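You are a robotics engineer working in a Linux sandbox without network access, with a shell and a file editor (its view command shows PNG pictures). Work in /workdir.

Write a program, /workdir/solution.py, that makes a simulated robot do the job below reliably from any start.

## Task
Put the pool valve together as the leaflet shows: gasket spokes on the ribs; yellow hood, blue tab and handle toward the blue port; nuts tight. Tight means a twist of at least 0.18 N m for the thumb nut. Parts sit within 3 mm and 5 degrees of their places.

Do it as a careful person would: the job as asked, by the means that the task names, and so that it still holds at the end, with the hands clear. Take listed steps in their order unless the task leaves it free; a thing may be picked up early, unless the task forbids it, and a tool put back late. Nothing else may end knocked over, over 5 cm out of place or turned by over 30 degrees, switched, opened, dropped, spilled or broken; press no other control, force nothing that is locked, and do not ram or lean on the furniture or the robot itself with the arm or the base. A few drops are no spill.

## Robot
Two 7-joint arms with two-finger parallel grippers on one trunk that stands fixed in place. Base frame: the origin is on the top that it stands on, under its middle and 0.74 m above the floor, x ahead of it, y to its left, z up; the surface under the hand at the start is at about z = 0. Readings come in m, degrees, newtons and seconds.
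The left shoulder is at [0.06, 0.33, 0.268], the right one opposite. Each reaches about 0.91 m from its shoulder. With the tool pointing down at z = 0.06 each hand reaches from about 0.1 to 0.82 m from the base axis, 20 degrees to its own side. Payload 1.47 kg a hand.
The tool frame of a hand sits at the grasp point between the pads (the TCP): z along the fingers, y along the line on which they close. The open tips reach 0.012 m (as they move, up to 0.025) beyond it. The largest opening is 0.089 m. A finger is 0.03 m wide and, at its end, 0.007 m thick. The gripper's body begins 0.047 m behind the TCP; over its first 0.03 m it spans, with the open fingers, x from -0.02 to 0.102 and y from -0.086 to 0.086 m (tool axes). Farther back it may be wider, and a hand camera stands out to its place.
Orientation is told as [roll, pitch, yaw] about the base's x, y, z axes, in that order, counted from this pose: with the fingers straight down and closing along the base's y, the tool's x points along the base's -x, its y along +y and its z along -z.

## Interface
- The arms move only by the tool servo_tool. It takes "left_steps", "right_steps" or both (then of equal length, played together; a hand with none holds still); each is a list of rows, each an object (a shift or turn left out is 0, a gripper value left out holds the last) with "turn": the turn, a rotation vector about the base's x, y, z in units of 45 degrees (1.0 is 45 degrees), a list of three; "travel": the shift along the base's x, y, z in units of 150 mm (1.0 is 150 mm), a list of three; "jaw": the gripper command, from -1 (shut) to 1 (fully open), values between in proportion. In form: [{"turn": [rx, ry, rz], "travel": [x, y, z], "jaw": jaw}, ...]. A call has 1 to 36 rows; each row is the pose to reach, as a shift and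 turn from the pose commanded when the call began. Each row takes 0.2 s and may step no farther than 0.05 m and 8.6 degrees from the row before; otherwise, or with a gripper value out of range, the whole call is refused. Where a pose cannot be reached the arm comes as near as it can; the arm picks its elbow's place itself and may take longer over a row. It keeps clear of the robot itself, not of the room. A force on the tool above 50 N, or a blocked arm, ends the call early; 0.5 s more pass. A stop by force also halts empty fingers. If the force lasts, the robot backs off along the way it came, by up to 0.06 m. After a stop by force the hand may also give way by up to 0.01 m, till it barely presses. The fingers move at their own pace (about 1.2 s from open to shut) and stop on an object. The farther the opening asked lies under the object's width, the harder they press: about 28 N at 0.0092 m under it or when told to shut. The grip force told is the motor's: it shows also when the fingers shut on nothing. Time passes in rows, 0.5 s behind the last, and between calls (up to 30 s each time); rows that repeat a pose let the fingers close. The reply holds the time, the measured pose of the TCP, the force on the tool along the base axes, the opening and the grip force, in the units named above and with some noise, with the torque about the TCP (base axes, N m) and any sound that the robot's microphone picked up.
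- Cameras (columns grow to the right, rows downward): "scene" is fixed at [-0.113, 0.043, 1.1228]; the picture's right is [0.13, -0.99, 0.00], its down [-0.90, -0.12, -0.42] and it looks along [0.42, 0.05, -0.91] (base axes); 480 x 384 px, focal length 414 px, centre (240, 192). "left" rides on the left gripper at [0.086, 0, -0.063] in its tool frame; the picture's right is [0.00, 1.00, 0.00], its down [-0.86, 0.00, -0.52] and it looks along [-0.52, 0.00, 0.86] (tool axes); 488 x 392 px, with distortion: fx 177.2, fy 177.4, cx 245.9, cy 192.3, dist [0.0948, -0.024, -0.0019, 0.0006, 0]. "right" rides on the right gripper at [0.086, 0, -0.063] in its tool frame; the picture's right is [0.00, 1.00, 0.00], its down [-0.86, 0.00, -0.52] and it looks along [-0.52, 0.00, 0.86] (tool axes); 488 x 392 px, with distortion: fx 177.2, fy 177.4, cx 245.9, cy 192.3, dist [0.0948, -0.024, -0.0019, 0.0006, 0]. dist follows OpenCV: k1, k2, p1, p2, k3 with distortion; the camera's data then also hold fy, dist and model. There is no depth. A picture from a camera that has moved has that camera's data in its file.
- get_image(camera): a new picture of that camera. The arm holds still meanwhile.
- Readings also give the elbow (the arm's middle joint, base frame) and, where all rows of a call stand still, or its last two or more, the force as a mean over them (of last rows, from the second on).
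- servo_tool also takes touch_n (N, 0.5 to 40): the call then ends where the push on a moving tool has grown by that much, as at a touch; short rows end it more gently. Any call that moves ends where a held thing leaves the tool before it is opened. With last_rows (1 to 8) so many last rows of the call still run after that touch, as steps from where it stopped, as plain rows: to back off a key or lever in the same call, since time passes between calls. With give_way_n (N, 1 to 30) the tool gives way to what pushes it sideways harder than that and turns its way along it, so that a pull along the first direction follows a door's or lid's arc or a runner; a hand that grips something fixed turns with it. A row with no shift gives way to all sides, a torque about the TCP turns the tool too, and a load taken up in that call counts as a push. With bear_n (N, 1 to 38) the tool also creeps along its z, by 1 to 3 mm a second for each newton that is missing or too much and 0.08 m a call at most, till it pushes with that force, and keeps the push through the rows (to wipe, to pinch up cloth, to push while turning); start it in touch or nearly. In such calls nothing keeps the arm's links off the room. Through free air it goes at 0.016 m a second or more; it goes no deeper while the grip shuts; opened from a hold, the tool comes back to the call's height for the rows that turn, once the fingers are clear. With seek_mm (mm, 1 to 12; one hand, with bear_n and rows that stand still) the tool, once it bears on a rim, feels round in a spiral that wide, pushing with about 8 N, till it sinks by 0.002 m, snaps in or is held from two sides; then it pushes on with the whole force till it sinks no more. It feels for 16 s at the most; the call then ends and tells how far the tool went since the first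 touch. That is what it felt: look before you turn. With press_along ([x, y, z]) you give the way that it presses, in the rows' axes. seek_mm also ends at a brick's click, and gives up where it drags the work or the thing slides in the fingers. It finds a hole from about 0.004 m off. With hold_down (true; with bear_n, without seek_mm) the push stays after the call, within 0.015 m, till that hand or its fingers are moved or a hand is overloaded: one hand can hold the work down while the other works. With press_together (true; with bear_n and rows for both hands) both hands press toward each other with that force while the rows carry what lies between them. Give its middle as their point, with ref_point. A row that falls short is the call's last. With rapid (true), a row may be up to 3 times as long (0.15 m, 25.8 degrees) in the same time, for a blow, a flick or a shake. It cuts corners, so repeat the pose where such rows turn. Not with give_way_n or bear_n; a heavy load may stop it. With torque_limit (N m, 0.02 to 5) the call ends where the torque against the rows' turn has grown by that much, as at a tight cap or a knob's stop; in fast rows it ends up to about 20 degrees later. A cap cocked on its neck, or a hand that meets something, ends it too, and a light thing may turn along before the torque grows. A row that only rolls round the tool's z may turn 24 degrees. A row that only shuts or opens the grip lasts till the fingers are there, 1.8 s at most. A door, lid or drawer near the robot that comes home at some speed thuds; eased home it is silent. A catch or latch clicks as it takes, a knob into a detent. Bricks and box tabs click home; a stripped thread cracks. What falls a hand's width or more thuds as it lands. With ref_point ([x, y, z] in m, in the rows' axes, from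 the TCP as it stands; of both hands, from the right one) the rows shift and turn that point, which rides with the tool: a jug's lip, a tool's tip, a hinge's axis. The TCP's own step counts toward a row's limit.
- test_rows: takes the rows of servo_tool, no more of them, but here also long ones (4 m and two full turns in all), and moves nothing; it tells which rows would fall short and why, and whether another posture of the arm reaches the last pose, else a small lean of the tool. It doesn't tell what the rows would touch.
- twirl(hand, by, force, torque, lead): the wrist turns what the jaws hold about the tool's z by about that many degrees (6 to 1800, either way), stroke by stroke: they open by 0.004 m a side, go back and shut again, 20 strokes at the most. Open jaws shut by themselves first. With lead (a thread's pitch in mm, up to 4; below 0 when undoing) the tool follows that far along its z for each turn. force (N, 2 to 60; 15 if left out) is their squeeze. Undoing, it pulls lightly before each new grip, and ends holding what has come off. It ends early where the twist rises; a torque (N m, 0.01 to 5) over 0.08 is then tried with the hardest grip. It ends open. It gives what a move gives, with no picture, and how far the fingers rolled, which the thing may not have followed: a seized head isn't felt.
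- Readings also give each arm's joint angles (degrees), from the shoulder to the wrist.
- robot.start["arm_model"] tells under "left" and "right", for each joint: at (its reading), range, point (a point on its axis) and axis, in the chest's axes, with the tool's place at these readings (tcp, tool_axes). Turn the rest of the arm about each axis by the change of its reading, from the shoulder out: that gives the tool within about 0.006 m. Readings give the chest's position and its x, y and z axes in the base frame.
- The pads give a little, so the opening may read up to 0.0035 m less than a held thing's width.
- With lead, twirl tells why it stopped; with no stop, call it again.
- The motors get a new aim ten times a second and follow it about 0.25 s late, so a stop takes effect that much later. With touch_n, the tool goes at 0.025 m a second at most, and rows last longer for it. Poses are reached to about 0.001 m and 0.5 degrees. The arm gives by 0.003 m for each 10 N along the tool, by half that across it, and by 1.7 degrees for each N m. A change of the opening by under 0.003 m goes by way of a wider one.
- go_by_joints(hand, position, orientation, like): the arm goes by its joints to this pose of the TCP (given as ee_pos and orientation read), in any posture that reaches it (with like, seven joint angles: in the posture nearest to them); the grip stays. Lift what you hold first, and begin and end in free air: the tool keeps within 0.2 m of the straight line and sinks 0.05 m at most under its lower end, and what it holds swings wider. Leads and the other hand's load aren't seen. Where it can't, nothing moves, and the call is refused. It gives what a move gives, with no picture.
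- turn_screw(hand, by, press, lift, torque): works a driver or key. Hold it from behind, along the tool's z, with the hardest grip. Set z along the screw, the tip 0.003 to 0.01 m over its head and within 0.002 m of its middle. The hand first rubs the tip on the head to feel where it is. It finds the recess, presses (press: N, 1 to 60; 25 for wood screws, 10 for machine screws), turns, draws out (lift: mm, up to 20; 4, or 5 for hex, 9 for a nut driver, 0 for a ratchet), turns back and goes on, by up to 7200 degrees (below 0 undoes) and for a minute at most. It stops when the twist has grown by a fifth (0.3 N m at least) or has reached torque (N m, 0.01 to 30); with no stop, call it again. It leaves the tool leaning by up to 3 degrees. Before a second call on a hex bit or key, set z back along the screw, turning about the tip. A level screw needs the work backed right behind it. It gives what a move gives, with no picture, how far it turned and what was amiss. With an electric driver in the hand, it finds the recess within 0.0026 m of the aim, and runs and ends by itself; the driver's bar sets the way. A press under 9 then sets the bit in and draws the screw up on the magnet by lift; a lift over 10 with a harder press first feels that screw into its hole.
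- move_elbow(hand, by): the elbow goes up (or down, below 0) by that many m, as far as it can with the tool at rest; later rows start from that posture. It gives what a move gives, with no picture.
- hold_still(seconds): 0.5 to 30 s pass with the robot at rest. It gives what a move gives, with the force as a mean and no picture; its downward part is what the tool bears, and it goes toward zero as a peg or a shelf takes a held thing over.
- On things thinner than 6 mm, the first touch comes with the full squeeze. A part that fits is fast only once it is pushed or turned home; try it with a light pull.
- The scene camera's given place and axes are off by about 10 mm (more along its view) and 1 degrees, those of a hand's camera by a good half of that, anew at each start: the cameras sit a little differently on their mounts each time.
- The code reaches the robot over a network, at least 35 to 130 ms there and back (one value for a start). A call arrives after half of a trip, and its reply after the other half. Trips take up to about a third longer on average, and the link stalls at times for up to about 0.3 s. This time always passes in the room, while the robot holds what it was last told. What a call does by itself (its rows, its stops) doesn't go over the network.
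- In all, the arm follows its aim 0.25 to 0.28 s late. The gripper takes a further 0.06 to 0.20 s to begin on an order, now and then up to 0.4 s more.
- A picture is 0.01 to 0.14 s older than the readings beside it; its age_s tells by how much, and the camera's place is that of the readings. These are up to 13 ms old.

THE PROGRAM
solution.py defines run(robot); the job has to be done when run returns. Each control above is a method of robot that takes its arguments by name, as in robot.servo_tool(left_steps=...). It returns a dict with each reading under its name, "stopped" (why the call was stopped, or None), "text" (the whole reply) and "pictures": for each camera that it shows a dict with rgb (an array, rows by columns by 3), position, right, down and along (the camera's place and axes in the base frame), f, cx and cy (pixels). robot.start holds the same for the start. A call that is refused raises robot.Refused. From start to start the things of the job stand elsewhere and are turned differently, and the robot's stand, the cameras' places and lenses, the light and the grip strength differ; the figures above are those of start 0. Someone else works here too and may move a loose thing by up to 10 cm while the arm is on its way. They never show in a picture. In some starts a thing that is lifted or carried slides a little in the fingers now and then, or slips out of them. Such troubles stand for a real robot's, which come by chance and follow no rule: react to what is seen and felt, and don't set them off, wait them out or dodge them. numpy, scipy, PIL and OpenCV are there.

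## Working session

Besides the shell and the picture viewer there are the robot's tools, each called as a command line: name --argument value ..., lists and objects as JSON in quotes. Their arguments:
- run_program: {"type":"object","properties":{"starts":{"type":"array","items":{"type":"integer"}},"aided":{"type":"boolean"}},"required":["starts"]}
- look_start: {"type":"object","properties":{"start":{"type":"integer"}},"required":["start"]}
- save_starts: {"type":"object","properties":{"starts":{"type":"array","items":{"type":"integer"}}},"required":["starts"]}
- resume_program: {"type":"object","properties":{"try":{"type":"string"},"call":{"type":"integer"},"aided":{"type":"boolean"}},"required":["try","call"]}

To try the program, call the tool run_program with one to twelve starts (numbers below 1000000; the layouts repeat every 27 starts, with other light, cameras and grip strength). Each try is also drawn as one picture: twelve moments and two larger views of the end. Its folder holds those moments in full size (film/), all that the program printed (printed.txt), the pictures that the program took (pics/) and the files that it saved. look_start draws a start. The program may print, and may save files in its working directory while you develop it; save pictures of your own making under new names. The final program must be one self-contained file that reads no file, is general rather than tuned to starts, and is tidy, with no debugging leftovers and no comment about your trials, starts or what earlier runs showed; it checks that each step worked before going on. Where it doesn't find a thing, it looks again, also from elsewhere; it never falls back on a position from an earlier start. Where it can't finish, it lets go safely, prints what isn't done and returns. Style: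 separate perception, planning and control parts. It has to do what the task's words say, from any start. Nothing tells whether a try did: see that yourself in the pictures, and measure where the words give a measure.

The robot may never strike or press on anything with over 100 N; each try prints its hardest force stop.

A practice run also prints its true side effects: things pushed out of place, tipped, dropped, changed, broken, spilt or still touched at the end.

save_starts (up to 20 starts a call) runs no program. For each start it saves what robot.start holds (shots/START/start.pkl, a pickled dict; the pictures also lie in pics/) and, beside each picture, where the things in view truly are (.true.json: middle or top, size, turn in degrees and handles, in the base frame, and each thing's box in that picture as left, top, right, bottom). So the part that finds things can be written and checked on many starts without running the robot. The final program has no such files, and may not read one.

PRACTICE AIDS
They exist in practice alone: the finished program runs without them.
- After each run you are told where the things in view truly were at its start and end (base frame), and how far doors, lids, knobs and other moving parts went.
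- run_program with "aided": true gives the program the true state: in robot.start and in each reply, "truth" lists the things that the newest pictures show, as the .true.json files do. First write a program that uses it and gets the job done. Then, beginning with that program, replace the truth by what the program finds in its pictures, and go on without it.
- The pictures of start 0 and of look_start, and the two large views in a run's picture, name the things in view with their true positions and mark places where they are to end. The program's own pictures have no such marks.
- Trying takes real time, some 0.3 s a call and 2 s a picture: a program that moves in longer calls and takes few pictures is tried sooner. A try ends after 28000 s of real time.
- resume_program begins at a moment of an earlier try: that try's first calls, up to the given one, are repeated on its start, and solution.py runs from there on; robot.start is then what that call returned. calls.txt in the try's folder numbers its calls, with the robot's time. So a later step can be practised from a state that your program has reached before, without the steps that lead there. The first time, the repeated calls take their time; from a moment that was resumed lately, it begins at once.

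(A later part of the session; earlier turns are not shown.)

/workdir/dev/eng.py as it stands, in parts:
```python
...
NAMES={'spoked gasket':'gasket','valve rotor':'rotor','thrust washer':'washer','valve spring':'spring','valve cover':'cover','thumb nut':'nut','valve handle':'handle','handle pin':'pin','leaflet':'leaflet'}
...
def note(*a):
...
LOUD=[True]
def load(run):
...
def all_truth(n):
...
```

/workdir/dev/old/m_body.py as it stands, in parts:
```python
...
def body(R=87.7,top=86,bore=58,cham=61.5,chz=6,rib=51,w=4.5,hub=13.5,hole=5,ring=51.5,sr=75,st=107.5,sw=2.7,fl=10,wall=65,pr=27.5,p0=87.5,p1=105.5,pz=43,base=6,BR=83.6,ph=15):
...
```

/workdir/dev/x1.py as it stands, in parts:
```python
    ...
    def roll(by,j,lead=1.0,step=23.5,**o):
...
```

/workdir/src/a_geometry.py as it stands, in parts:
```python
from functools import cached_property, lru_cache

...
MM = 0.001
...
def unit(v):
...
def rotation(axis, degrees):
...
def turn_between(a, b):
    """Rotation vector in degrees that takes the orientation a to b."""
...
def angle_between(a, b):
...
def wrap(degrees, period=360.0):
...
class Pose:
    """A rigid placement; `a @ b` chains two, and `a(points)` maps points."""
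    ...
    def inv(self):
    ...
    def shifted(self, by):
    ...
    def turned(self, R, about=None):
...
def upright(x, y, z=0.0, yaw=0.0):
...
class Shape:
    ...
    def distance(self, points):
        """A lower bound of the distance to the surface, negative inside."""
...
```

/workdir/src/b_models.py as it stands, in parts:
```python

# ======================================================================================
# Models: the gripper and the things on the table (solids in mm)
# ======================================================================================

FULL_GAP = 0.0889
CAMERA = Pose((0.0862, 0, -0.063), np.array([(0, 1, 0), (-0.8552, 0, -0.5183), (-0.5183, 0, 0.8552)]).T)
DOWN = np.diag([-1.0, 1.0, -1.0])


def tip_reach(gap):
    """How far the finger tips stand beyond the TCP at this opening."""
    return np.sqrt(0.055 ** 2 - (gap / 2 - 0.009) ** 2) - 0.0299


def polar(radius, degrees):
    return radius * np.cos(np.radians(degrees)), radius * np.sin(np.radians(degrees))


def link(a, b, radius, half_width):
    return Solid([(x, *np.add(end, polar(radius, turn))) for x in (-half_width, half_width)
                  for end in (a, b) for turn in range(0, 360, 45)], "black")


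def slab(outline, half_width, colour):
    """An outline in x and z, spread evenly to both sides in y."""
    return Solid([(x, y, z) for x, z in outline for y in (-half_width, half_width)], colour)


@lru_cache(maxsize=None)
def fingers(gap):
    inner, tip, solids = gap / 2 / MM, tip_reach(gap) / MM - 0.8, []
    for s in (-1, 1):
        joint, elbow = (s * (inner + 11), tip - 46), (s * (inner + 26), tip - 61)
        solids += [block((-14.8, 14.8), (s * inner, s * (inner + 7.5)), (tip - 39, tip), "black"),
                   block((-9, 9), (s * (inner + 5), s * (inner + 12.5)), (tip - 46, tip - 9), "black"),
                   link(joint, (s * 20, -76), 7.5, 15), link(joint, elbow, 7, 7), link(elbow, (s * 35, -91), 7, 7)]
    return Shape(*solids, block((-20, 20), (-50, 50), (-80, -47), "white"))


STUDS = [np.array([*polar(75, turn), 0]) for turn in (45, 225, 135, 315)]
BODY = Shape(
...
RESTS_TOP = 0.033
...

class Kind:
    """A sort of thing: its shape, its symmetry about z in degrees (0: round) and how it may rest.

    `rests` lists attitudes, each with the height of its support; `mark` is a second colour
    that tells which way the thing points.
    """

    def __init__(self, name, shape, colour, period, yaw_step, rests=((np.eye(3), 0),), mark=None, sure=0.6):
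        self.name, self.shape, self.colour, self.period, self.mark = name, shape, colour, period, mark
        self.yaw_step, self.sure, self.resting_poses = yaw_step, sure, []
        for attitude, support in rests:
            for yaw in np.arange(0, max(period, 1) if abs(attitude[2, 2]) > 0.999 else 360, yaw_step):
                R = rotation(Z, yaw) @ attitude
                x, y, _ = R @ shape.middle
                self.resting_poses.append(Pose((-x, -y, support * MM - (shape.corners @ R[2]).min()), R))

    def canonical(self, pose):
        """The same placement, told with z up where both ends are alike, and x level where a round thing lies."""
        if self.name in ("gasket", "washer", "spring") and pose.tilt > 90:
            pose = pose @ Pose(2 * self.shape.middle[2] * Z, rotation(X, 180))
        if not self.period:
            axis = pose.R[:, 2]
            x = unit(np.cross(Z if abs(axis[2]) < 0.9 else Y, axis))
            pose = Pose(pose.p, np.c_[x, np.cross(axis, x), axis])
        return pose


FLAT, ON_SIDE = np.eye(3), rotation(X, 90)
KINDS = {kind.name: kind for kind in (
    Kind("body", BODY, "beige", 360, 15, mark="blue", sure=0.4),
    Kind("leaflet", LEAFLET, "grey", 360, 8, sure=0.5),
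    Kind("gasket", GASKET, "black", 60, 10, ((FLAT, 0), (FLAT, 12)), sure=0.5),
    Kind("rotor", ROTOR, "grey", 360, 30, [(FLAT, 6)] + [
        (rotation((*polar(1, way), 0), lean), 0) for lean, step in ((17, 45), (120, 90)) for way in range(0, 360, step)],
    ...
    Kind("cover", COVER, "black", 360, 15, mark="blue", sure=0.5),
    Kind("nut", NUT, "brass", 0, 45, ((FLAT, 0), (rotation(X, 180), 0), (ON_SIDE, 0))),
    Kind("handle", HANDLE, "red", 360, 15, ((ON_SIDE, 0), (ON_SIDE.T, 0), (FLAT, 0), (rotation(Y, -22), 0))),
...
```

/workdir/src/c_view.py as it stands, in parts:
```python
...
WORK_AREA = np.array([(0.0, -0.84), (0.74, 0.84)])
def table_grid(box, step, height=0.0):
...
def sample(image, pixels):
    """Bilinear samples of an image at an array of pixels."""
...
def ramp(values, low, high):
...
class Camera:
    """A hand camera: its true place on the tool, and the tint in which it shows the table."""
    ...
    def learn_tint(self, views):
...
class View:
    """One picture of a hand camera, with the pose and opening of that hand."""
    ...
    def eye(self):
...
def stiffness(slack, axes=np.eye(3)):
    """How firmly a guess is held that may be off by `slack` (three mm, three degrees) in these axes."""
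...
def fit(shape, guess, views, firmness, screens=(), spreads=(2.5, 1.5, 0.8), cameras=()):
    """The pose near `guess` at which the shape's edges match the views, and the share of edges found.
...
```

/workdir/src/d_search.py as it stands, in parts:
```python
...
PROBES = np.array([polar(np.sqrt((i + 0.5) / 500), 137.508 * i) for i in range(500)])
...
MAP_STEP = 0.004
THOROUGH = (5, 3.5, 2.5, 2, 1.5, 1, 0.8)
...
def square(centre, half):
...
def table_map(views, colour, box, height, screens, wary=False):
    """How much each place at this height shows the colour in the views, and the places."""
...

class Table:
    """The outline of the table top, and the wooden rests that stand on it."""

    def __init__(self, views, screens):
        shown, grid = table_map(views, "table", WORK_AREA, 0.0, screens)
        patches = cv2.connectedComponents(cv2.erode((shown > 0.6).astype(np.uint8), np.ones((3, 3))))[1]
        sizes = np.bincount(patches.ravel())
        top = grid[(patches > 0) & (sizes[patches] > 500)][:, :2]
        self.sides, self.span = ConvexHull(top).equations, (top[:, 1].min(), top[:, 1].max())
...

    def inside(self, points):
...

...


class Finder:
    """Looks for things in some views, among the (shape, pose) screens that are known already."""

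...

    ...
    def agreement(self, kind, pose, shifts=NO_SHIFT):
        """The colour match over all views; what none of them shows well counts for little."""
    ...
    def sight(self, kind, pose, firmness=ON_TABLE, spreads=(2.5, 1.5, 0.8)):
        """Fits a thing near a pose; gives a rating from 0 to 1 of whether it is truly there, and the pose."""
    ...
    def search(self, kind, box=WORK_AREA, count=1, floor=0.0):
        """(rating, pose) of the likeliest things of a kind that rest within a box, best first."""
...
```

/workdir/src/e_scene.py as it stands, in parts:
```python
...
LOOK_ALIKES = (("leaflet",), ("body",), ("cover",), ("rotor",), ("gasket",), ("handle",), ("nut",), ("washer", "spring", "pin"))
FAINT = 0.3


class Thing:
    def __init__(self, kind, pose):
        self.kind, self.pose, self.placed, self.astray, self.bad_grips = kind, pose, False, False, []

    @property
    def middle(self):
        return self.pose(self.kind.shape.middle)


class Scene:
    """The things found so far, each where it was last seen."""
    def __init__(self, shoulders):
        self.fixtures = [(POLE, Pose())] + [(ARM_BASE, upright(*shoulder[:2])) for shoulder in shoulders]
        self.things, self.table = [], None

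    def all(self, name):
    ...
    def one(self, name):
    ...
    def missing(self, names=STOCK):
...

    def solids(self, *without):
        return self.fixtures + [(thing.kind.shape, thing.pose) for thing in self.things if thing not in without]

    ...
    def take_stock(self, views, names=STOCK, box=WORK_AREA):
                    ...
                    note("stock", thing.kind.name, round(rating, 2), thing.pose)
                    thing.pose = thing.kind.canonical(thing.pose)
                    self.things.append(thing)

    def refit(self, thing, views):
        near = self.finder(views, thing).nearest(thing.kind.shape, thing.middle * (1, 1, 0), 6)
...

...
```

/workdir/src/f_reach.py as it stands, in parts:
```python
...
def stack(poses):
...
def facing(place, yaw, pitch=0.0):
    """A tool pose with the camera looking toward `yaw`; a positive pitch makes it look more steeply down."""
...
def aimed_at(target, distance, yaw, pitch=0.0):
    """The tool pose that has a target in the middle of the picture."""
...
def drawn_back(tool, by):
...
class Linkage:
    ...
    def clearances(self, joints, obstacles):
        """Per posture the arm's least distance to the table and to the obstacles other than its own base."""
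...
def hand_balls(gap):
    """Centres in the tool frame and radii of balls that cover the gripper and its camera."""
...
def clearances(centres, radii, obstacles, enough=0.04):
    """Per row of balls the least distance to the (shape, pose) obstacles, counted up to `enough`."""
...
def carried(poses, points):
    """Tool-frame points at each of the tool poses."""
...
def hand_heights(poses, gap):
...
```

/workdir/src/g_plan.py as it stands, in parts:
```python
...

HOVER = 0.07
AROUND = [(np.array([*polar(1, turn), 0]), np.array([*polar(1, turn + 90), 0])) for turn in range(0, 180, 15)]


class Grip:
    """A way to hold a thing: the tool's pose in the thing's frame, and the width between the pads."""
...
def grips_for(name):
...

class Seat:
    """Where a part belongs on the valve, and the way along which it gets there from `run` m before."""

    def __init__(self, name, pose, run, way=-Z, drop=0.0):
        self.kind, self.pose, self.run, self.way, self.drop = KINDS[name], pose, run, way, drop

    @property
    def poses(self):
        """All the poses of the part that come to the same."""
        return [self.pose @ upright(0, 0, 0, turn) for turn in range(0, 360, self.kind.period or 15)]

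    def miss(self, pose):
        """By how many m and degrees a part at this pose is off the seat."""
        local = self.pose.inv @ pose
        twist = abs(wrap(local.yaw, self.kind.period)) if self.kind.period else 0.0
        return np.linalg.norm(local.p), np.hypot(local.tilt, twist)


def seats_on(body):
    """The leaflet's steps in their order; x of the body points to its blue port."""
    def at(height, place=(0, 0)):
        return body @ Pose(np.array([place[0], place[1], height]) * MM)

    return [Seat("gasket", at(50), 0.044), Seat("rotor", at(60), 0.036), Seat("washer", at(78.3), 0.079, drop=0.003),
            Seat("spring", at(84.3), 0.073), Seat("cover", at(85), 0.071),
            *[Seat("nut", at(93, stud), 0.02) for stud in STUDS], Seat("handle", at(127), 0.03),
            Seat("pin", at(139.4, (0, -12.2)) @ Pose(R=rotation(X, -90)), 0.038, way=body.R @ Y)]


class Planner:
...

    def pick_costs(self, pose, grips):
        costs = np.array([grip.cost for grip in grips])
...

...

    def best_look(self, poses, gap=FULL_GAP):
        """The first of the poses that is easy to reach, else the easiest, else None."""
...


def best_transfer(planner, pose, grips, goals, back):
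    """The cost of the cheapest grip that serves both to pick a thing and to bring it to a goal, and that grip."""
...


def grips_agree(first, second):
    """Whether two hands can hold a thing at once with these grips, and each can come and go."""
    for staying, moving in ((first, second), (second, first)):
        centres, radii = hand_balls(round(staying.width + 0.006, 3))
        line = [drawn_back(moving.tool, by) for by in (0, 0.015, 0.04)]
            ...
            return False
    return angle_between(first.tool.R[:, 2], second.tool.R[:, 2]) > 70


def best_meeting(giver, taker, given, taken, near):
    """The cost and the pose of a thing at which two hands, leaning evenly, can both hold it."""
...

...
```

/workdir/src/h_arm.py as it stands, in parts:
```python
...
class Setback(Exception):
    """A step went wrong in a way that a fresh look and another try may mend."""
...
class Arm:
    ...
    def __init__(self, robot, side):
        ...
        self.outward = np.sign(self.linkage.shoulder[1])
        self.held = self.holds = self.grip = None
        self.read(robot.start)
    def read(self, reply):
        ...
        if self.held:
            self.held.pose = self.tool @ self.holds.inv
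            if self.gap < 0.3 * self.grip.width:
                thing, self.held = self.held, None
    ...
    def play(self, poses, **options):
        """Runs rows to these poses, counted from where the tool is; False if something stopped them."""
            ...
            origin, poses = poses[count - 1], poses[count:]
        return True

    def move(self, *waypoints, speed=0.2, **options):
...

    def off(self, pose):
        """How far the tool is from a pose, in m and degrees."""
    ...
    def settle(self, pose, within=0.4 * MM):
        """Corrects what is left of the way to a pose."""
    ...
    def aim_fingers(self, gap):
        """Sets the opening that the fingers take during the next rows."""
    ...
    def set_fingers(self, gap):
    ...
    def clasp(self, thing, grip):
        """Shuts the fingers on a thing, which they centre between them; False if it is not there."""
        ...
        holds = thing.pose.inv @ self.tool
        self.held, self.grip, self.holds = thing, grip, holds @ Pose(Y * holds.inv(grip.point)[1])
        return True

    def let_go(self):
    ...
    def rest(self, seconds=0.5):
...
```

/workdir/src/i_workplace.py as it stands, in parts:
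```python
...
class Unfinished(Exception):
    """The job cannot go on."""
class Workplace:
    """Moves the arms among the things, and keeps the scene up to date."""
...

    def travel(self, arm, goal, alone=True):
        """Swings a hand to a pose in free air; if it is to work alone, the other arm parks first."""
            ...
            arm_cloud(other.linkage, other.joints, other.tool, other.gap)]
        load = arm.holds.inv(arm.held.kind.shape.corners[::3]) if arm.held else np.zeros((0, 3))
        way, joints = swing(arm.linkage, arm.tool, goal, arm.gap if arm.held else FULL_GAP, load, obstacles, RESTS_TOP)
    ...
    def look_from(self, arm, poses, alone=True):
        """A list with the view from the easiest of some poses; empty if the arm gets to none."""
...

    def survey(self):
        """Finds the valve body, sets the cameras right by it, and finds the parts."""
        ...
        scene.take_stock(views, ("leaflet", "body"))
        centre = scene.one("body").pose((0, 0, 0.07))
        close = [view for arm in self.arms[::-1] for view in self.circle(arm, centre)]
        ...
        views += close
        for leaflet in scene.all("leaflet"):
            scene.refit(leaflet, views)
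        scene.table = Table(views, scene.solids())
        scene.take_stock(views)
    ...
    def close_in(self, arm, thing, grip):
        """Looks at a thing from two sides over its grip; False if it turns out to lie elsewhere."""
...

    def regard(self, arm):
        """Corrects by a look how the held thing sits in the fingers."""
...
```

```bash
cd /workdir && cp -r src /tmp/src_bak1 && python3 - <<'E'
def sub(f,a,b):
    s=open(f).read(); assert a in s,(f,a); open(f,'w').write(s.replace(a,b))
def cut(f,a,b,new):
    s=open(f).read(); i=s.index(a); j=s.index(b,i) if b else len(s); open(f,'w').write(s[:i]+new+s[j:])

# ---- models
sub('src/b_models.py','((FLAT, 0), (rotation(X, 180), 0), (ON_SIDE, 0))),','[(rotation(X, lean), 0) for lean in (0, 180, 90, 50)]),')

# ---- table
cut('src/d_search.py','class Table:','class Finder:','''def distance_map(marked):
    return (cv2.distanceTransform(1 - marked.astype(np.uint8), cv2.DIST_L2, 3) * MAP_STEP).astype(np.float32)


class Table:
    """The outline of the table top, the wooden rests that stand on it, and where it is bare."""

    def __init__(self, views, screens):
        shown, grid = table_map(views, "table", WORK_AREA, 0.0, screens)
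        patches = cv2.connectedComponents(cv2.erode((shown > 0.6).astype(np.uint8), np.ones((3, 3))))[1]
        sizes = np.bincount(patches.ravel())
        top = grid[(patches > 0) & (sizes[patches] > 500)][:, :2]
        self.sides, self.span = ConvexHull(top).equations, (top[:, 1].min(), top[:, 1].max())
        wood = cv2.morphologyEx((table_map(views, "wood", WORK_AREA, 0.012, screens)[0] > 0.45).astype(np.uint8),
                                cv2.MORPH_OPEN, np.ones((2, 2)))
        self.rest_distances = distance_map(wood)
        self.clutter_distances = distance_map(wood | (cv2.medianBlur(shown.astype(np.float32), 5) < 0.6))

    def inside(self, points):
        """How far within the table's edge the points lie."""
        return -(points[..., :2] @ self.sides[:, :2].T + self.sides[:, 2]).max(-1)

    def from_rests(self, points):
        return sample(self.rest_distances, (points[..., 1::-1] - WORK_AREA[0, ::-1]) / MAP_STEP)

    def from_clutter(self, points):
        return sample(self.clutter_distances, (points[..., 1::-1] - WORK_AREA[0, ::-1]) / MAP_STEP)


''')

# ---- scene
sub('src/e_scene.py','''class Thing:
    def __init__(self, kind, pose):
        self.kind, self.pose, self.placed, self.astray, self.bad_grips = kind, pose, False, False, []
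''','''class Thing:
    """A thing at its last known pose; `misses` lists the tool poses at which the fingers failed to take it."""

    def __init__(self, kind, pose):
        self.kind, self.pose, self.placed, self.astray, self.misses = kind, kind.canonical(pose), False, False, []

    @property
    def corners(self):
        return self.pose(self.kind.shape.corners)
''')
sub('src/e_scene.py','''                    thing.pose = thing.kind.canonical(thing.pose)
''','')
sub('src/e_scene.py','self.things, self.table = [], None','self.things, self.mistakes, self.table = [], [], None')
sub('src/e_scene.py','''    def solids(self, *without):''','''    def loose(self, name=None):
        return [thing for thing in self.things if not thing.placed and thing.kind.name not in ("body", "leaflet")
                and name in (None, thing.kind.name)]

    def riders(self, thing):
        """The small loose things that lie on top of a large one."""
        def rides(other):
            around = other.middle + other.kind.shape.radius * np.c_[PROBES[::10], np.zeros(50)] * 0.7
            below = np.vstack([around - depth * Z for depth in (0.004, 0.008, 0.012, 0.016)])
            higher = thing.pose.inv(other.middle)[2] > 0.006 and thing.pose.tilt < 45
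            return higher and thing.kind.shape.distance(thing.pose.inv(below)).min() < 0

        return [other for other in self.loose() if other.kind.shape.radius < 0.03 < thing.kind.shape.radius and rides(other)]

    def over_valve(self, place, margin=0.0):
        return any(np.linalg.norm((place - body.pose.p)[:2]) < 0.09 + margin for body in self.all("body"))

    def solids(self, *without):''')
sub('src/e_scene.py','''    def refit(self, thing, views):''','''    def sightings(self, views, kind, place):
        """(rating, pose) of things of a kind round a place, on the table or on the valve; known mistakes count less."""
        found = self.finder(views).search(kind, square(place, 0.2))
        if self.over_valve(place, 0.12):
            box = square(self.one("body").pose.p, 0.1)
            found += [sighting for floor in VALVE_FLOORS for sighting in self.finder(views).search(kind, box, 1, floor)]
        return [(rating * 0.7 ** sum(wrong is kind and np.linalg.norm(pose(kind.shape.middle) - at) < 0.015
                                     for wrong, at in self.mistakes), pose) for rating, pose in found]

    def forget(self, thing):
        self.things.remove(thing)
        self.mistakes.append((thing.kind, thing.middle))

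    def refit(self, thing, views):''')
sub('src/e_scene.py','FAINT = 0.3\n','FAINT = 0.3\nVALVE_FLOORS = (0.058, 0.085)\n')

# ---- planning
cut('src/g_plan.py','class Seat:','def seats_on','''class Seat:
    """Where a part belongs on the valve, and the way along which it gets there from `run` m before.

    The hand brings it to within `short` m of there, and something else does the rest.
    """

    def __init__(self, name, pose, run, way=-Z, short=0.0):
        self.kind, self.pose, self.way, self.back = KINDS[name], pose, way, -way * (run - short)
        self.goals = [pose.shifted(-way * short) @ upright(0, 0, 0, turn) for turn in range(0, 360, self.kind.period or 15)]

    def miss(self, pose):
        """By how many m and degrees a part at this pose is off the seat."""
        local = self.pose.inv @ pose
        twist = abs(wrap(local.yaw, self.kind.period)) if self.kind.period else 0.0
        return np.linalg.norm(local.p), np.hypot(local.tilt, twist)

    def engages(self, pose):
        """Whether a part at this pose is somewhere on its way in."""
        off = pose.p - self.goals[0].p
        return np.linalg.norm(np.cross(off, self.way)) < 0.008 and (self.back - off) @ self.way < 0


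''')
sub('src/g_plan.py','0.079, drop=0.003)','0.079, short=0.002)')
sub('src/g_plan.py','Seat("nut", at(93, stud), 0.02)','Seat("nut", at(93, stud), 0.02, short=THREAD_LENGTH)')
sub('src/g_plan.py','HOVER = 0.07\n','''HOVER = 0.07
THREAD_LENGTH = 0.0065
STANCES = {"rotor": [rotation(X, 16)], "handle": [ON_SIDE, ON_SIDE.T], "pin": [rotation(X, 100)], "nut": [FLAT, ON_SIDE]}
''')
cut('src/g_plan.py','    def pick_costs(','    def best_look','''    def pick_costs(self, thing, grips):
        costs = np.array([grip.cost for grip in grips])
        for opening in {grip.opening for grip in grips}:
            group = [i for i, grip in enumerate(grips) if grip.opening == opening]
            tools = [thing.pose @ grips[i].tool for i in group]
            costs[group] += self.costs(tools, opening, [-HOVER * tool.R[:, 2] for tool in tools])
            points = carried(tools, hand_balls(round(opening, 3))[0])
            near_rest = ramp(self.table.from_rests(points), 0.012, 0.002) * (points[..., 2] < RESTS_TOP)
            costs[group] += near_rest.sum(1) / 8
            p, R = stack(tools)
            for miss in thing.misses:
                alike = ramp(np.abs(R[:, :, 1] @ miss.R[:, 1]), 0.75, 1) * ramp(R[:, :, 2] @ miss.R[:, 2], 0.9, 1)
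                costs[group] += 1.5 * alike * ramp(np.linalg.norm(p - miss.p, axis=1), 0.025, 0.005)
        return costs

    def best_placing(self, grip, goals, back):
        """The cost and the best of the goals for a thing that is held with this grip."""
        costs = self.costs([goal @ grip.tool for goal in goals], grip.opening, back)
        return costs.min(), goals[costs.argmin()]

    def free_spots(self, kind, near, count=3):
        """Places on the bare table where a thing may be set down, roomy ones near a point first."""
        spots = table_grid(WORK_AREA, 0.03).reshape(-1, 3)
        reach = np.linalg.norm((spots - self.linkage.shoulder)[:, :2], axis=1)
        spots = spots[(reach > 0.25) & (reach < 0.55) & (self.table.inside(spots) > 0.12) & (spots[:, 0] > 0.15)]
        room = np.minimum(self.table.from_clutter(spots), clearances(spots[:, None] + 0.005 * Z, 0.0, self.obstacles, 0.2))
        room -= kind.shape.radius
        order = np.argsort(np.linalg.norm(spots - near, axis=1) + ramp(room, 0.06, 0.0))
        return spots[order][room[order] > 0.005][:count]

''')
cut('src/g_plan.py','def best_transfer','def grips_agree','')
cut('src/g_plan.py','def best_meeting',None,'''def best_meeting(giver, taker, given, taken, thing):
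    """The cost and the pose of a thing at which two hands, leaning evenly, can both hold it."""
    level = Rotation.align_vectors([-Z], [unit(given.R[:, 2] + taken.R[:, 2])])[0].as_matrix()
    across, apart = level @ (taken.R[:, 2] - given.R[:, 2]), giver.linkage.shoulder - taker.linkage.shoulder
    square_on = np.degrees(np.arctan2(apart[1], apart[0]) - np.arctan2(across[1], across[0]))
    poses = [Pose((x, y, z), rotation(Z, square_on + turn) @ level) for x in (0.3, 0.38, 0.46) for y in (-0.12, 0, 0.12)
             for z in (0.13, 0.21) for turn in (0, -25, 25)]
    costs = np.array([np.linalg.norm(pose.p - thing.middle) + 4 * pose.p[2] for pose in poses])
    for planner, holds in ((giver, given), (taker, taken)):
        tools = [pose @ holds for pose in poses]
        costs += planner.costs(tools, 0.045, [-HOVER * tool.R[:, 2] for tool in tools], least=0.025)
    costs[clearances(carried(poses, thing.kind.shape.corners), 0.0, giver.obstacles) < 0.02] = np.inf
    return costs.min(), poses[costs.argmin()]


class Leg:
    """Where a held thing goes next: onto its seat, into the other hand with the grip `taken`, or onto the table."""

    def __init__(self, cost, goal=None, seat=None, taken=None):
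        self.cost, self.goal, self.seat, self.taken = cost, goal, seat, taken


def cheapest(legs):
    return min(legs, key=lambda leg: leg.cost, default=Leg(np.inf))


class Routes:
    """The ways for a thing to go, best first: straight to its seat, through the other hand, or by the table.

    `planners` has a planner for each of the two hands. Without a seat the thing is only put aside.
    """

    def __init__(self, planners, thing, seat):
        self.planners, self.thing, self.seat = planners, thing, seat
        self.grips = grips_for(thing.kind.name)
        self.ways = ([self.to_seat, self.to_other_hand] if seat else []) + [
            partial(self.to_table, stance) for stance in STANCES.get(thing.kind.name, [FLAT])]

    def to_seat(self, hand, grip):
        return Leg(*self.planners[hand].best_placing(grip, self.seat.goals, self.seat.back), seat=self.seat)

    def to_other_hand(self, hand, grip):
        other = next(other for other in self.planners if other is not hand)
        offers = sorted(((taken.cost + self.to_seat(other, taken).cost, taken) for taken in self.grips
                         if grips_agree(grip, taken)), key=lambda offer: offer[0])
        legs = []
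        for onward, taken in offers[:3]:
            cost, meeting = best_meeting(self.planners[hand], self.planners[other], grip.tool, taken.tool, self.thing)
            legs.append(Leg(cost + onward, meeting, taken=taken))
        return cheapest(legs)

    def to_table(self, stance, hand, grip):
        kind, planner = self.thing.kind, self.planners[hand]
        spins = [stance @ rotation(Z, spin) for spin in range(0, 360, 360 if kind.period else 90)]
        spin = min(spins, key=lambda R: (R @ grip.tool.R)[2, 2])
        rests = [resting(kind.shape, rotation(Z, yaw) @ spin) for yaw in range(0, 360, 30)]
        goals = [rest.shifted(spot) for spot in planner.free_spots(kind, self.thing.middle) for rest in rests]
        if not goals:
            return Leg(np.inf)
        drop = max(0.0, MM - hand_heights([goals[0] @ grip.tool], grip.opening)[0])
        cost, goal = planner.best_placing(grip, [goal.shifted(drop * Z) for goal in goals], HOVER * Z)
        return Leg(cost + drop / 0.005 if drop < 0.008 else np.inf, goal)

    def next_leg(self, hand, grip):
        """The best leg for a thing that is in hand, or None."""
        legs = (way(hand, grip) for way in self.ways)
        return next((leg for leg in legs if np.isfinite(leg.cost)), None)

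    def best_pick(self, surcharges):
        """The hand and the grip with which the best way begins, or None."""
        picks = sorted(((cost + surcharges[hand], hand, grip) for hand, planner in self.planners.items()
                        for cost, grip in zip(planner.pick_costs(self.thing, self.grips), self.grips)
                        if np.isfinite(cost)), key=lambda pick: pick[0])
        for way in self.ways:
            least, best = np.inf, None
            for cost, hand, grip in picks[:80]:
                if cost + 0.3 < least and (best is None or way != self.to_other_hand or cost < picks[0][0] + 0.7):
                    total = cost + way(hand, grip).cost
                    if total < least:
                        least, best = total, (hand, grip)
            if best:
                note("choose", self.thing.kind.name, self.thing.pose, getattr(way, "__name__", "table"), least, best[0].side, self.thing.pose @ best[1].tool)
                return best
        return None
''')
sub('src/g_plan.py','''    for staying, moving in ((first, second), (second, first)):
        centres''','''    if angle_between(first.tool.R[:, 2], second.tool.R[:, 2]) < 70:
        return False
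    for staying, moving in ((first, second), (second, first)):
        centres''')
sub('src/g_plan.py','    return angle_between(first.tool.R[:, 2], second.tool.R[:, 2]) > 70\n','    return True\n')
sub('src/a_geometry.py','import cached_property, lru_cache','import cached_property, lru_cache, partial')
sub('src/b_models.py','''                R = rotation(Z, yaw) @ attitude
                x, y, _ = R @ shape.middle
                self.resting_poses.append(Pose((-x, -y, support * MM - (shape.corners @ R[2]).min()), R))
''','''                self.resting_poses.append(resting(shape, rotation(Z, yaw) @ attitude).shifted(support * MM * Z))
''')
sub('src/b_models.py','class Kind:','''def resting(shape, R):
    """The pose in which a shape with this attitude touches z = 0 and has its middle over the origin."""
    x, y, _ = R @ shape.middle
    return Pose((-x, -y, -(shape.corners @ R[2]).min()), R)


class Kind:''')

# ---- arm
f='src/h_arm.py'
sub(f,'self.held = self.holds = self.grip = None','self.held = self.grip = None')
sub(f,'''            self.held.pose = self.tool @ self.holds.inv
            if self.gap < 0.3 * self.grip.width:''','''            self.held.pose = self.tool @ self.grip.tool.inv
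            if self.gap < max(0.5 * self.grip.width, self.grip.width - 0.009):''')
sub(f,'''        self.held, self.grip, self.holds = thing, grip, holds @ Pose(Y * holds.inv(grip.point)[1])
''','''        self.held = thing
        self.grip = Grip(holds @ Pose(Y * holds.inv(grip.point)[1]), grip.point, grip.width, grip.opening, 0.0)
''')
sub(f,'''    def off(self, pose):''','''    def roll(self, degrees, place, gap, **options):
        """Sets the fingers, then rolls the upright tool clockwise while it goes to a place; False if stopped."""
        self.aim_fingers(gap)
        rows = [{"travel": (share * (place - self.tool.p) / 0.15).tolist(), "turn": [0, 0, -share * degrees / 45],
                 "jaw": self.jaw} for share in np.linspace(0, 1, int(abs(degrees) / 23) + 2).tolist()]
        return self.read(self.robot.servo_tool(**{self.side + "_steps": rows}, **options))

    def off(self, pose):''')

# ---- workplace
f='src/i_workplace.py'
sub(f,'load = arm.holds.inv(','load = arm.grip.tool.inv(')
sub(f,'''    def travel(self, arm, goal, alone=True):''','''    def routes(self, thing, seat):
        return Routes({arm: self.planner(arm, thing) for arm in self.arms}, thing, seat)

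    def travel(self, arm, goal, alone=True):''')
sub(f,'''    def survey(self):''','''    def look_over(self, place, distance):
        """Views of a place from two sides, by the nearer arm if it can get there."""
        for arm in sorted(self.arms, key=lambda arm: np.linalg.norm(place - arm.linkage.shoulder)):
            out = place - arm.linkage.shoulder
            heading, views = np.degrees(np.arctan2(out[1], out[0])) + 180, []
            for side in (-1, 1):
                views += self.look_from(arm, [aimed_at(place, distance, heading + side * turn, pitch)
                                              for pitch in (10, -10, 25) for turn in (60, 30, 100)])
            if views:
                return views
        return []

    def find(self, name, near=()):
        """Looks for a missing thing round the places `near`, then round the valve, then all over the table."""
        scene, kind, best = self.scene, KINDS[name], (FAINT * 0.8, None)
        low, high = scene.table.span
        spread = [np.array([x, y, 0.0]) for x in (0.45, 0.2) for y in np.linspace(low + 0.2, high - 0.2, 5)]
        known = [*near, *(body.pose.p for body in scene.all("body"))]
        for place in known + sorted(spread, key=lambda place: np.linalg.norm(place - (known + spread)[0])):
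            place = np.array([*place[:2], 0.06 * scene.over_valve(place)])
            views = self.look_over(place, 0.28)
            if views:
                best = max([best] + scene.sightings(views, kind, place), key=lambda sighting: sighting[0])
                note("find", name, place, *best)
            if best[0] > kind.sure:
                break
        if best[1] is None:
            raise Unfinished(f"the {name} is nowhere to be seen")
        scene.things.append(Thing(kind, best[1]))

    def survey(self):''')
sub(f,'''        centre = scene.one("body").pose((0, 0, 0.07))''','''        for name in scene.missing(("leaflet", "body")):
            self.find(name)
        centre = scene.one("body").pose((0, 0, 0.07))''')
sub(f,'''        for leaflet in scene.all("leaflet"):
            scene.refit(leaflet, views)
''','''        scene.refit(scene.one("leaflet"), views)
''')
cut(f,'    def regard(',None,'''    def regard(self, arm, *helpers):
        """Corrects by a look how the held thing sits in the fingers, where it may have slid or swung."""
        thing, axes = arm.held, arm.tool.R
        finder = self.scene.finder([looker.look() for looker in (arm, *helpers)], thing)
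        shape, pivot = thing.kind.shape, thing.pose(arm.grip.point)
        pose, support = fit(shape, thing.pose, finder.views, stiffness((0.5, 0.3, 2, 0.7, 2, 0.7), axes), finder.screens, THOROUGH)
        guesses = [thing.pose.shifted(-slide * MM * Z).turned(rotation(axes[:, 1], swing), pivot)
                   for slide, swing in ((0, 0), (5, 0), (10, 0), (2, -10), (2, 10))]
        slid, firmer = max((fit(shape, guess, finder.views, stiffness((4, 0.3, 4, 1, 8, 1), axes), finder.screens, THOROUGH)
                            for guess in guesses), key=lambda result: result[1])
        note("  regard", thing.kind.name, pose, support, (pose.p - thing.pose.p) @ axes * 1e3, turn_between(thing.pose.R, pose.R) @ axes)
        note("   loose", thing.kind.name, slid, firmer, (slid.p - thing.pose.p) @ axes * 1e3, turn_between(thing.pose.R, slid.R) @ axes)
        thing.pose = slid if firmer > 1.2 * support else pose
        arm.grip.tool = thing.pose.inv @ arm.tool

    def inspect(self, arm, thing, seat):
        """Whether a part sits on its seat; where the first look leaves doubt, a second one decides."""
        arm.set_fingers(FULL_GAP)
        views = [arm.look()]
        for most_shift, most_turn in ((0.003, 2.5), (0.004, 4.0)):
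            rating, pose = self.scene.finder(views, thing).sight(thing.kind, thing.pose, stiffness((2, 2, 3, 2, 2, 5)), THOROUGH)
            shift, turn = seat.miss(pose)
            note("INSPECT", thing.kind.name, rating, pose, shift * 1e3, turn)
            if rating > FAINT and shift < most_shift and turn < most_turn:
                return True
            if len(views) < 2:
                views += self.look_from(arm, [facing((*seat.pose.p[:2], 0.2), arm.tool.yaw + 180 + turn)
                                              for turn in (90, -90, 60, -60, 130, -130)])
        thing.pose = thing.kind.canonical(pose)
        return False
''')

open('src/j_job.py','w').write('''
# ======================================================================================
# Control: the job
# ======================================================================================

THREAD_PITCH = 0.001
NUT_TORQUE = 0.28
HEADROOM = 0.025
VALVE_TOP = 0.155
MOST_TURNS = 10


class Fitter:
    """Takes the parts one by one and fits them to the valve."""

    def __init__(self, robot):
        self.robot, self.place = robot, Workplace(robot)
        self.scene, self.arms, self.shaken = self.place.scene, self.place.arms, False
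        self.to_do = ["find the valve and its parts"]

    def grasp(self, arm, thing, grip):
        """Brings the fingers in from over a grip, and shuts them."""
        goal = thing.pose @ grip.tool
        arm.aim_fingers(grip.opening)
        arm.move(drawn_back(goal, HOVER - 0.01), speed=0.01)
        if arm.move(drawn_back(goal, 0.012), touch_n=4):
            arm.settle(drawn_back(goal, 0.012), 0.6 * MM)
            arm.move(goal, touch_n=4)
        note("  at grip", (arm.tool.p - goal.p) * 1e3, arm.stopped)
        if arm.off(goal)[0] > 2.5 * MM or not arm.clasp(thing, grip):
            thing.misses.append(goal)
            arm.set_fingers(max(grip.opening, arm.gap + 0.004))
            arm.move(drawn_back(arm.tool, HOVER), speed=0.08)
            raise Setback(f"the fingers missed the {thing.kind.name}")

    def fetch(self, seat):
        """Takes up the part for a seat, or first what lies on top of it; gives the arm that holds it."""
        name = seat.kind.name
        if not self.scene.loose(name):
            self.place.find(name)
        part = min(self.scene.loose(name), key=lambda thing: np.linalg.norm(thing.middle - seat.pose.p))
        thing = (self.scene.riders(part) + [part])[0]
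        for _ in range(4):
            routes = self.place.routes(thing, seat if thing is part else None)
            pick = routes.best_pick({arm: np.linalg.norm(thing.middle - arm.tool.p) / 2 for arm in self.arms})
            if pick is None:
                thing.astray = True
                raise Setback(f"there is no way to take the {thing.kind.name} as it seems to lie")
            if self.place.close_in(pick[0], thing, pick[1]):
                self.grasp(pick[0], thing, pick[1])
                return pick[0]
        raise Setback(f"the {thing.kind.name} could not be made out well enough")

    def lift(self, arm, seat):
        """Takes the held thing clear of what it lay on, or back out of its seat."""
        thing = arm.held
        if seat and seat.engages(thing.pose):
            out = ((seat.goals[0].p + seat.back - thing.pose.p) @ seat.way) * seat.way
            arm.move(arm.tool.shifted(out), touch_n=15)
        clear = (VALVE_TOP if self.scene.over_valve(thing.middle) else RESTS_TOP) + HEADROOM
        rise = clear - thing.corners[:, 2].min()
        if rise > 0.005:
            arm.move(arm.tool.shifted(Z * min(0.01, rise / 2)), arm.tool.shifted(rise * Z), speed=0.08)

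    def withdraw(self, arm, height):
        arm.move(arm.tool.shifted(Z * max(0.03, height - arm.tool.p[2])), speed=0.1)

    def hand_over(self, giver, leg):
        thing, taker = giver.held, self.place.other(giver)
        self.place.travel(giver, leg.goal @ giver.grip.tool)
        self.place.regard(giver)
        taker.aim_fingers(FULL_GAP)
        self.place.travel(taker, drawn_back(thing.pose @ leg.taken.tool, HOVER), alone=False)
        self.place.regard(giver, taker)
        self.grasp(taker, thing, leg.taken)
        giver.let_go()
        giver.move(drawn_back(giver.tool, HOVER), speed=0.1)

    def set_down(self, arm, goal):
        self.place.travel(arm, goal.shifted((RESTS_TOP + HEADROOM) * Z) @ arm.grip.tool)
        self.place.regard(arm)
        arm.move(goal @ arm.grip.tool, touch_n=4)
        thing = arm.held
        arm.let_go()
        thing.pose = thing.kind.canonical(thing.pose)
        self.withdraw(arm, 0.12)

    def line_up(self, arm, seat, goal):
        """Brings the held part to the start of its way in."""
        start = goal.shifted(seat.back)
        self.place.travel(arm, start.shifted(HEADROOM * Z) @ arm.grip.tool)
        self.place.regard(arm)
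        arm.move(start @ arm.grip.tool, speed=0.05)
        arm.settle(start @ arm.grip.tool)

    def insert(self, arm, seat, goal):
        """Pushes the held part home; where it catches, looks whether it slid and feels for the way."""
        along = seat.way.tolist()

        def left():
            note("  insert", (arm.held.pose.p - goal.p) * 1e3, turn_between(goal.R, arm.held.pose.R), arm.force, arm.stopped)
            return (goal.p - arm.held.pose.p) @ seat.way

        def look():
            self.place.regard(arm)

        def seek():
            arm.play([arm.tool], bear_n=8, seek_mm=4, press_along=along)

        def twist():
            widest = 90 * MM / seat.kind.shape.radius * 2
            turns = widest * np.sin(np.linspace(0, 2 * np.pi, 25))
            arm.play([arm.tool.turned(rotation(seat.way, turn), arm.held.pose.p) for turn in turns], bear_n=5, press_along=along)

        arm.move(goal.shifted(seat.way * 0.002) @ arm.grip.tool, touch_n=5)
        for remedy in (look, seek, twist, seek) if seat.kind.period == 360 else (look, seek):
            if left() < 2.5 * MM:
                return
            remedy()
            if left() >= 2.5 * MM:
                arm.move(arm.tool.shifted(seat.way * (left() + 0.002)), touch_n=5)
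        if left() >= 2.5 * MM:
            raise Setback(f"the {seat.kind.name} did not go in")

    def tighten(self, seat, run_down):
        """Screws a nut tight, in long strokes at first if it has its whole thread to go; gives the arm."""
        place = seat.pose((0, 0, 0.03))
        tools = [facing(place, yaw) for yaw in range(0, 360, 30)]
        costs = {arm: self.place.planner(arm, *self.scene.all("nut")).costs(tools, 0.04, HOVER * Z) for arm in self.arms}
        arm = min(self.arms, key=lambda arm: costs[arm].min() + np.linalg.norm(place - arm.tool.p))
        tool = tools[costs[arm].argmin()]
        arm.aim_fingers(0.04)
        self.place.travel(arm, drawn_back(tool, 0.04))
        if not arm.move(tool, touch_n=4):
            raise Setback("the fingers met something beside a nut")
        arm.settle(tool)
        for _ in range(7 if run_down else 0):
            arm.roll(-165 - arm.joints[6], place + THREAD_PITCH / 2 * Z, 0.033)
            if not arm.roll(340, place - THREAD_PITCH / 2 * Z, 0.0215, torque_limit=0.1):
                break
            note("  stroke", arm.tool, arm.gap, arm.force, arm.joints.round())
        for _ in range(4):
            reply = self.robot.twirl(hand=arm.side, by=900, force=15, torque=NUT_TORQUE, lead=THREAD_PITCH / MM)
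            arm.read(reply)
            arm.aim_fingers(arm.gap)
            note("  twirl", arm.tool, reply["fingers rolled"], reply["strokes"], arm.stopped)
            if "torque asked" in (arm.stopped or ""):
                self.withdraw(arm, 0.17)
                return arm
        raise Setback("a nut did not become tight")

    def advance(self, seat):
        """Does the next thing toward filling a seat; True once the part sits there."""
        arm = next((arm for arm in self.arms if arm.held), None) or self.fetch(seat)
        thing = arm.held
        own_seat = seat if thing.kind is seat.kind else None
        self.lift(arm, own_seat)
        leg = self.place.routes(thing, own_seat).next_leg(arm, arm.grip)
        if leg is None:
            raise Unfinished(f"the {thing.kind.name} cannot be brought to its place")
        if leg.taken:
            self.hand_over(arm, leg)
        elif not leg.seat:
            self.set_down(arm, leg.goal)
        else:
            self.line_up(arm, seat, leg.goal)
            self.insert(arm, seat, leg.goal)
            arm.let_go()
            self.withdraw(arm, 0.17 if seat.kind.name == "nut" else 0.195)
            if seat.kind.name == "nut":
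                arm = self.tighten(seat, run_down=True)
            thing.pose = Pose(seat.pose.p, leg.goal.R)
            if not self.place.inspect(arm, thing, seat):
                raise Setback(f"the {seat.kind.name} does not sit right")
            thing.placed = True
        return thing.placed

    def recover(self):
        """After a setback: frees the empty hands, and looks for what has gone astray."""
        for arm in self.arms:
            if not arm.held and arm.tool.p[2] < 0.18:
                arm.set_fingers(min(arm.gap + 0.01, FULL_GAP))
                self.withdraw(arm, 0.2)
        for thing in [thing for thing in self.scene.things if thing.astray]:
            self.scene.forget(thing)
            self.place.find(thing.kind.name, [thing.middle])

    def persist(self, step, *arguments):
        """Repeats a step until it succeeds, recovering from its setbacks."""
        for _ in range(MOST_TURNS):
            try:
                if self.shaken:
                    self.recover()
                    self.shaken = False
                if step(*arguments):
                    return
            except Setback as setback:
                print(f"Setback: {setback}.")
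                note("SETBACK", setback)
                self.shaken = True
        raise Unfinished("too many setbacks")

    def fit_part(self, seat):
        self.persist(self.advance, seat)

    def assemble(self):
        self.place.survey()
        seats = seats_on(self.scene.one("body").pose)
        nuts = [seat for seat in seats if seat.kind.name == "nut"]
        self.to_do = [f"fit the {seat.kind.name}" for seat in seats]
        for seat in seats:
            self.fit_part(seat)
            if seat is nuts[-1]:
                for nut in nuts[:-1]:
                    self.persist(self.tighten, nut, False)
            del self.to_do[0]

    def leave(self):
        """Puts down what a hand still holds, and takes both hands clear."""
        for arm in self.arms:
            try:
                if arm.held:
                    self.lift(arm, None)
                    leg = self.place.routes(arm.held, None).next_leg(arm, arm.grip)
                    if leg:
                        self.set_down(arm, leg.goal)
                    else:
                        arm.move(arm.tool.shifted(-Z * arm.held.corners[:, 2].min()), touch_n=4)
                        arm.let_go()
                if arm.tool.p[2] < 0.28:
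                    self.withdraw(arm, 0.3)
            except Setback as setback:
                print(f"Setback: {setback}.")


def run(robot):
    fitter = Fitter(robot)
    try:
        fitter.assemble()
        print("The valve is assembled.")
    except (Unfinished, Setback, robot.Refused) as reason:
        print(f"Stopped: {reason}. Not done: {', '.join(fitter.to_do)}.")
    fitter.leave()
''')
E
grep -n "holds" src/*.py | grep -v '"""' | head; python3 dev/build.py
```

```text
src/f_reach.py:163:    `load` holds tool-frame points of what is carried. Gives the poses on the way and the
src/g_plan.py:180:    for planner, holds in ((giver, given), (taker, taken)):
src/g_plan.py:181:        tools = [pose @ holds for pose in poses]
src/h_arm.py:107:        holds = thing.pose.inv @ self.tool
src/h_arm.py:109:        self.grip = Grip(holds @ Pose(Y * holds.inv(grip.point)[1]), grip.point, grip.width, grip.opening, 0.0)
1942 lines
```

```bash
cd /workdir && cat > dev/t9.py <<'E'
from eng import *
import sys
LOUD[0]=False
def fake(n):
    S=pickle.load(open(f'/workdir/shots/{n}/start.pkl','rb'))
    class R: start=S
    F=Fitter(R); sc=F.scene; T=all_truth(n)
    B=json.load(open('/workdir/dev/bodies.json')).get(str(n))
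    if not B: return None
    sc.things.append(Thing(KINDS['body'],upright(B[0],B[1],0,-90)))
    wood=np.zeros(table_grid(WORK_AREA,MAP_STEP).shape[:2],bool); G=table_grid(WORK_AREA,MAP_STEP)
    for t in T:
        k=NAMES.get(t['name']); c=np.array(t['centre'])
        if not k:
            loc=(G-c)@rotation(Z,t['yaw']); wood|=(abs(loc[...,0])<t['size'][0]/2)&(abs(loc[...,1])<t['size'][1]/2); continue
        Rm=rotation(Z,t['yaw'])
        if k=='rotor': Rm=rotation((1,n%3-1,0),t['tilt'])@Rm
        if k=='handle': Rm=Rm@(ON_SIDE if n%2 else ON_SIDE.T) if t['tilt']>60 else Rm@rotation(Y,-t['tilt'])
        if k=='pin': Rm=Rm@ON_SIDE
        if k=='leaflet': Rm=Rm
        sc.things.append(Thing(KINDS[k],Pose(c-Rm@KINDS[k].shape.middle,Rm)))
    tb=sc.table=Table.__new__(Table); lo,hi=B[1]-0.66,B[1]+0.66; tb.span=(max(lo,-0.84),min(hi,0.84))
    tb.sides=ConvexHull([(0,tb.span[0]),(0,tb.span[1]),(0.74,tb.span[0]),(0.74,tb.span[1])]).equations
    tb.rest_distances=tb.clutter_distances=distance_map(wood)
    return F
if __name__=='__main__':
  for n in [int(a) for a in sys.argv[1:]] or range(27):
    F=fake(n)
    if not F: print(n,'no body'); continue
    sc=F.scene; out=[]; t0=time.time()
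    for seat in seats_on(sc.one('body').pose):
        L=sc.loose(seat.kind.name)
        if not L: out.append(seat.kind.name[:3]+':?'); continue
        th=min(L,key=lambda t:np.linalg.norm(t.middle-seat.pose.p)); t1=time.time()
        rid=sc.riders(th)
        r=F.place.routes(th,seat); p=r.best_pick({a:0 for a in F.arms})
        if p is None: s='NONE'
        else:
            leg=r.next_leg(*p); tool=th.pose@p[1].tool
            s='%s%s%.0f/%.1f'%(p[0].side[0],'' if leg.seat else 'H' if leg.taken else 'T',180-tool.tilt,leg.cost)
        out.append('%s:%s%s%s'%(seat.kind.name[:3],s,'+rider' if rid else '','(%.0fs)'%(time.time()-t1) if time.time()-t1>2 else ''))
        th.pose=seat.pose; th.placed=True
    print(n,' '.join(out),flush=True)
E
python3 - <<'E'
import json,glob
print(json.load(open('/workdir/shots/3/pics/000_scene.true.json')).keys())
import pickle
print(sorted(int(p.split('/')[-1]) for p in glob.glob('/workdir/shots/*')))
E
ls dev; grep -l body dev/*.py
```

```text
dict_keys(['time_s', 'things'])
[0, 1, 2, 3, 4, 5, 6, 7, 8, 9, 10, 11, 12, 13, 14, 15, 16, 17, 18, 19, 20, 21, 22, 23, 24, 25, 26, 27, 28, 29, 30, 31, 32, 33, 34, 35, 36, 37, 38, 39]
build.py
devtail.py
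eng.py
kin.py
m2.pkl
mont.py
old
replay.py
show.sh
t1.py
t2.py
t3.py
t4.py
t5.py
t6.py
t7.py
t8.py
t9.py
x1.py
xlib.py
dev/devtail.py
dev/t1.py
dev/t5.py
dev/t9.py
```

```bash
cd /workdir && cat > dev/t10.py <<'E'
from eng import *
LOUD[0]=False
out={}
for n in range(27):
    best=(0,None)
    for m in (n,n+27):
        if m>39: continue
        S=pickle.load(open(f'/workdir/shots/{m}/start.pkl','rb')); P=S['pictures']['scene']
        cam=Camera(); cam.mount=Pose((0,0,0.5)); eye=Pose(P['position'],np.array([P['right'],P['down'],P['along']]).T)
        v=View(P,cam,eye@cam.mount.inv,0.088); cam.learn_tint([v])
        tb=Table.__new__(Table); tb.sides=ConvexHull([(0,-.8),(0,.8),(0.74,-.8),(0.74,.8)]).equations
        f=Finder([v],[],tb); sh=table_grid(np.array([(0.2,-0.32),(0.4,0.3)]),0.01).reshape(-1,3)
        k=KINDS['body']; p0=upright(0,0,0,-90)
        for c in [(0.3,y,0) for y in (-0.2,0,0.2)]:
            s=sh[abs(sh[:,1]-c[1])<0.11]-c
            a=f.agreement(k,p0.shifted(c),s)
            if a.max()>best[0]: best=(a.max(),s[a.argmax()]+c)
    out[n]=best[1][:2].round(3).tolist(); print(n,round(float(best[0]),2),out[n],[t['centre'][:2] for t in all_truth(n) if t['name'] in('leaflet','handle rest')][:2])
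json.dump(out,open('/workdir/dev/bodies.json','w'))
E
python3 dev/t10.py
```

```text
0 0.58 [0.32, 0.1] [[0.676, 0.046], [0.48, -0.074]]
1 0.66 [0.35, -0.01] [[0.48, -0.174], [0.686, -0.05]]
2 0.59 [0.28, 0.01] [[0.432, -0.039], [0.613, -0.044]]
3 0.6 [0.34, -0.09] [[0.661, -0.061], [0.495, -0.152]]
4 0.66 [0.27, 0.25] [[0.43, 0.076], [0.606, 0.254]]
5 0.61 [0.23, 0.2] [[0.578, 0.192], [0.38, 0.026]]
6 0.57 [0.37, 0.12] [[0.48, -0.074], [0.667, 0.164]]
7 0.61 [0.33, -0.1] [[0.686, -0.101], [0.48, -0.274]]
8 0.58 [0.34, 0.1] [[0.48, -0.074], [0.681, 0.11]]
9 0.71 [0.31, 0.09] [[0.635, 0.067], [0.423, -0.094]]
10 0.74 [0.27, -0.04] [[0.639, -0.037], [0.43, -0.224]]
11 0.54 [0.3, -0.23] [[0.43, -0.424], [0.631, -0.246]]
12 0.55 [0.34, 0.09] [[0.48, -0.074], [0.694, 0.103]]
13 0.67 [0.32, 0.22] [[0.48, 0.026], [0.679, 0.2]]
14 0.4 [0.36, 0.21] [[0.48, 0.026], [0.683, 0.215]]
15 0.4 [0.34, 0.09] [[0.48, -0.074], [0.685, 0.09]]
16 0.3 [0.35, 0.1] [[0.476, -0.019], [0.665, 0.108]]
17 0.58 [0.33, 0.19] [[0.682, 0.189], [0.48, 0.026]]
18 0.67 [0.33, 0.1] [[0.672, 0.117], [0.367, -0.05]]
19 0.44 [0.29, 0.15] [[0.43, -0.024], [0.631, 0.143]]
20 0.46 [0.34, 0.18] [[0.634, 0.227], [0.48, 0.026]]
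21 0.75 [0.3, 0.15] [[0.61, 0.193], [0.43, -0.024]]
22 0.41 [0.35, 0.09] [[0.48, -0.074], [0.687, 0.099]]
23 0.24 [0.36, 0.02] [[0.48, -0.174], [0.687, -0.052]]
24 0.67 [0.35, 0.1] [[0.479, 0.027], [0.689, 0.141]]
25 0.34 [0.35, -0.02] [[0.661, -0.022]]
26 0.57 [0.33, 0.07] [[0.48, -0.074], [0.679, 0.1]]
```

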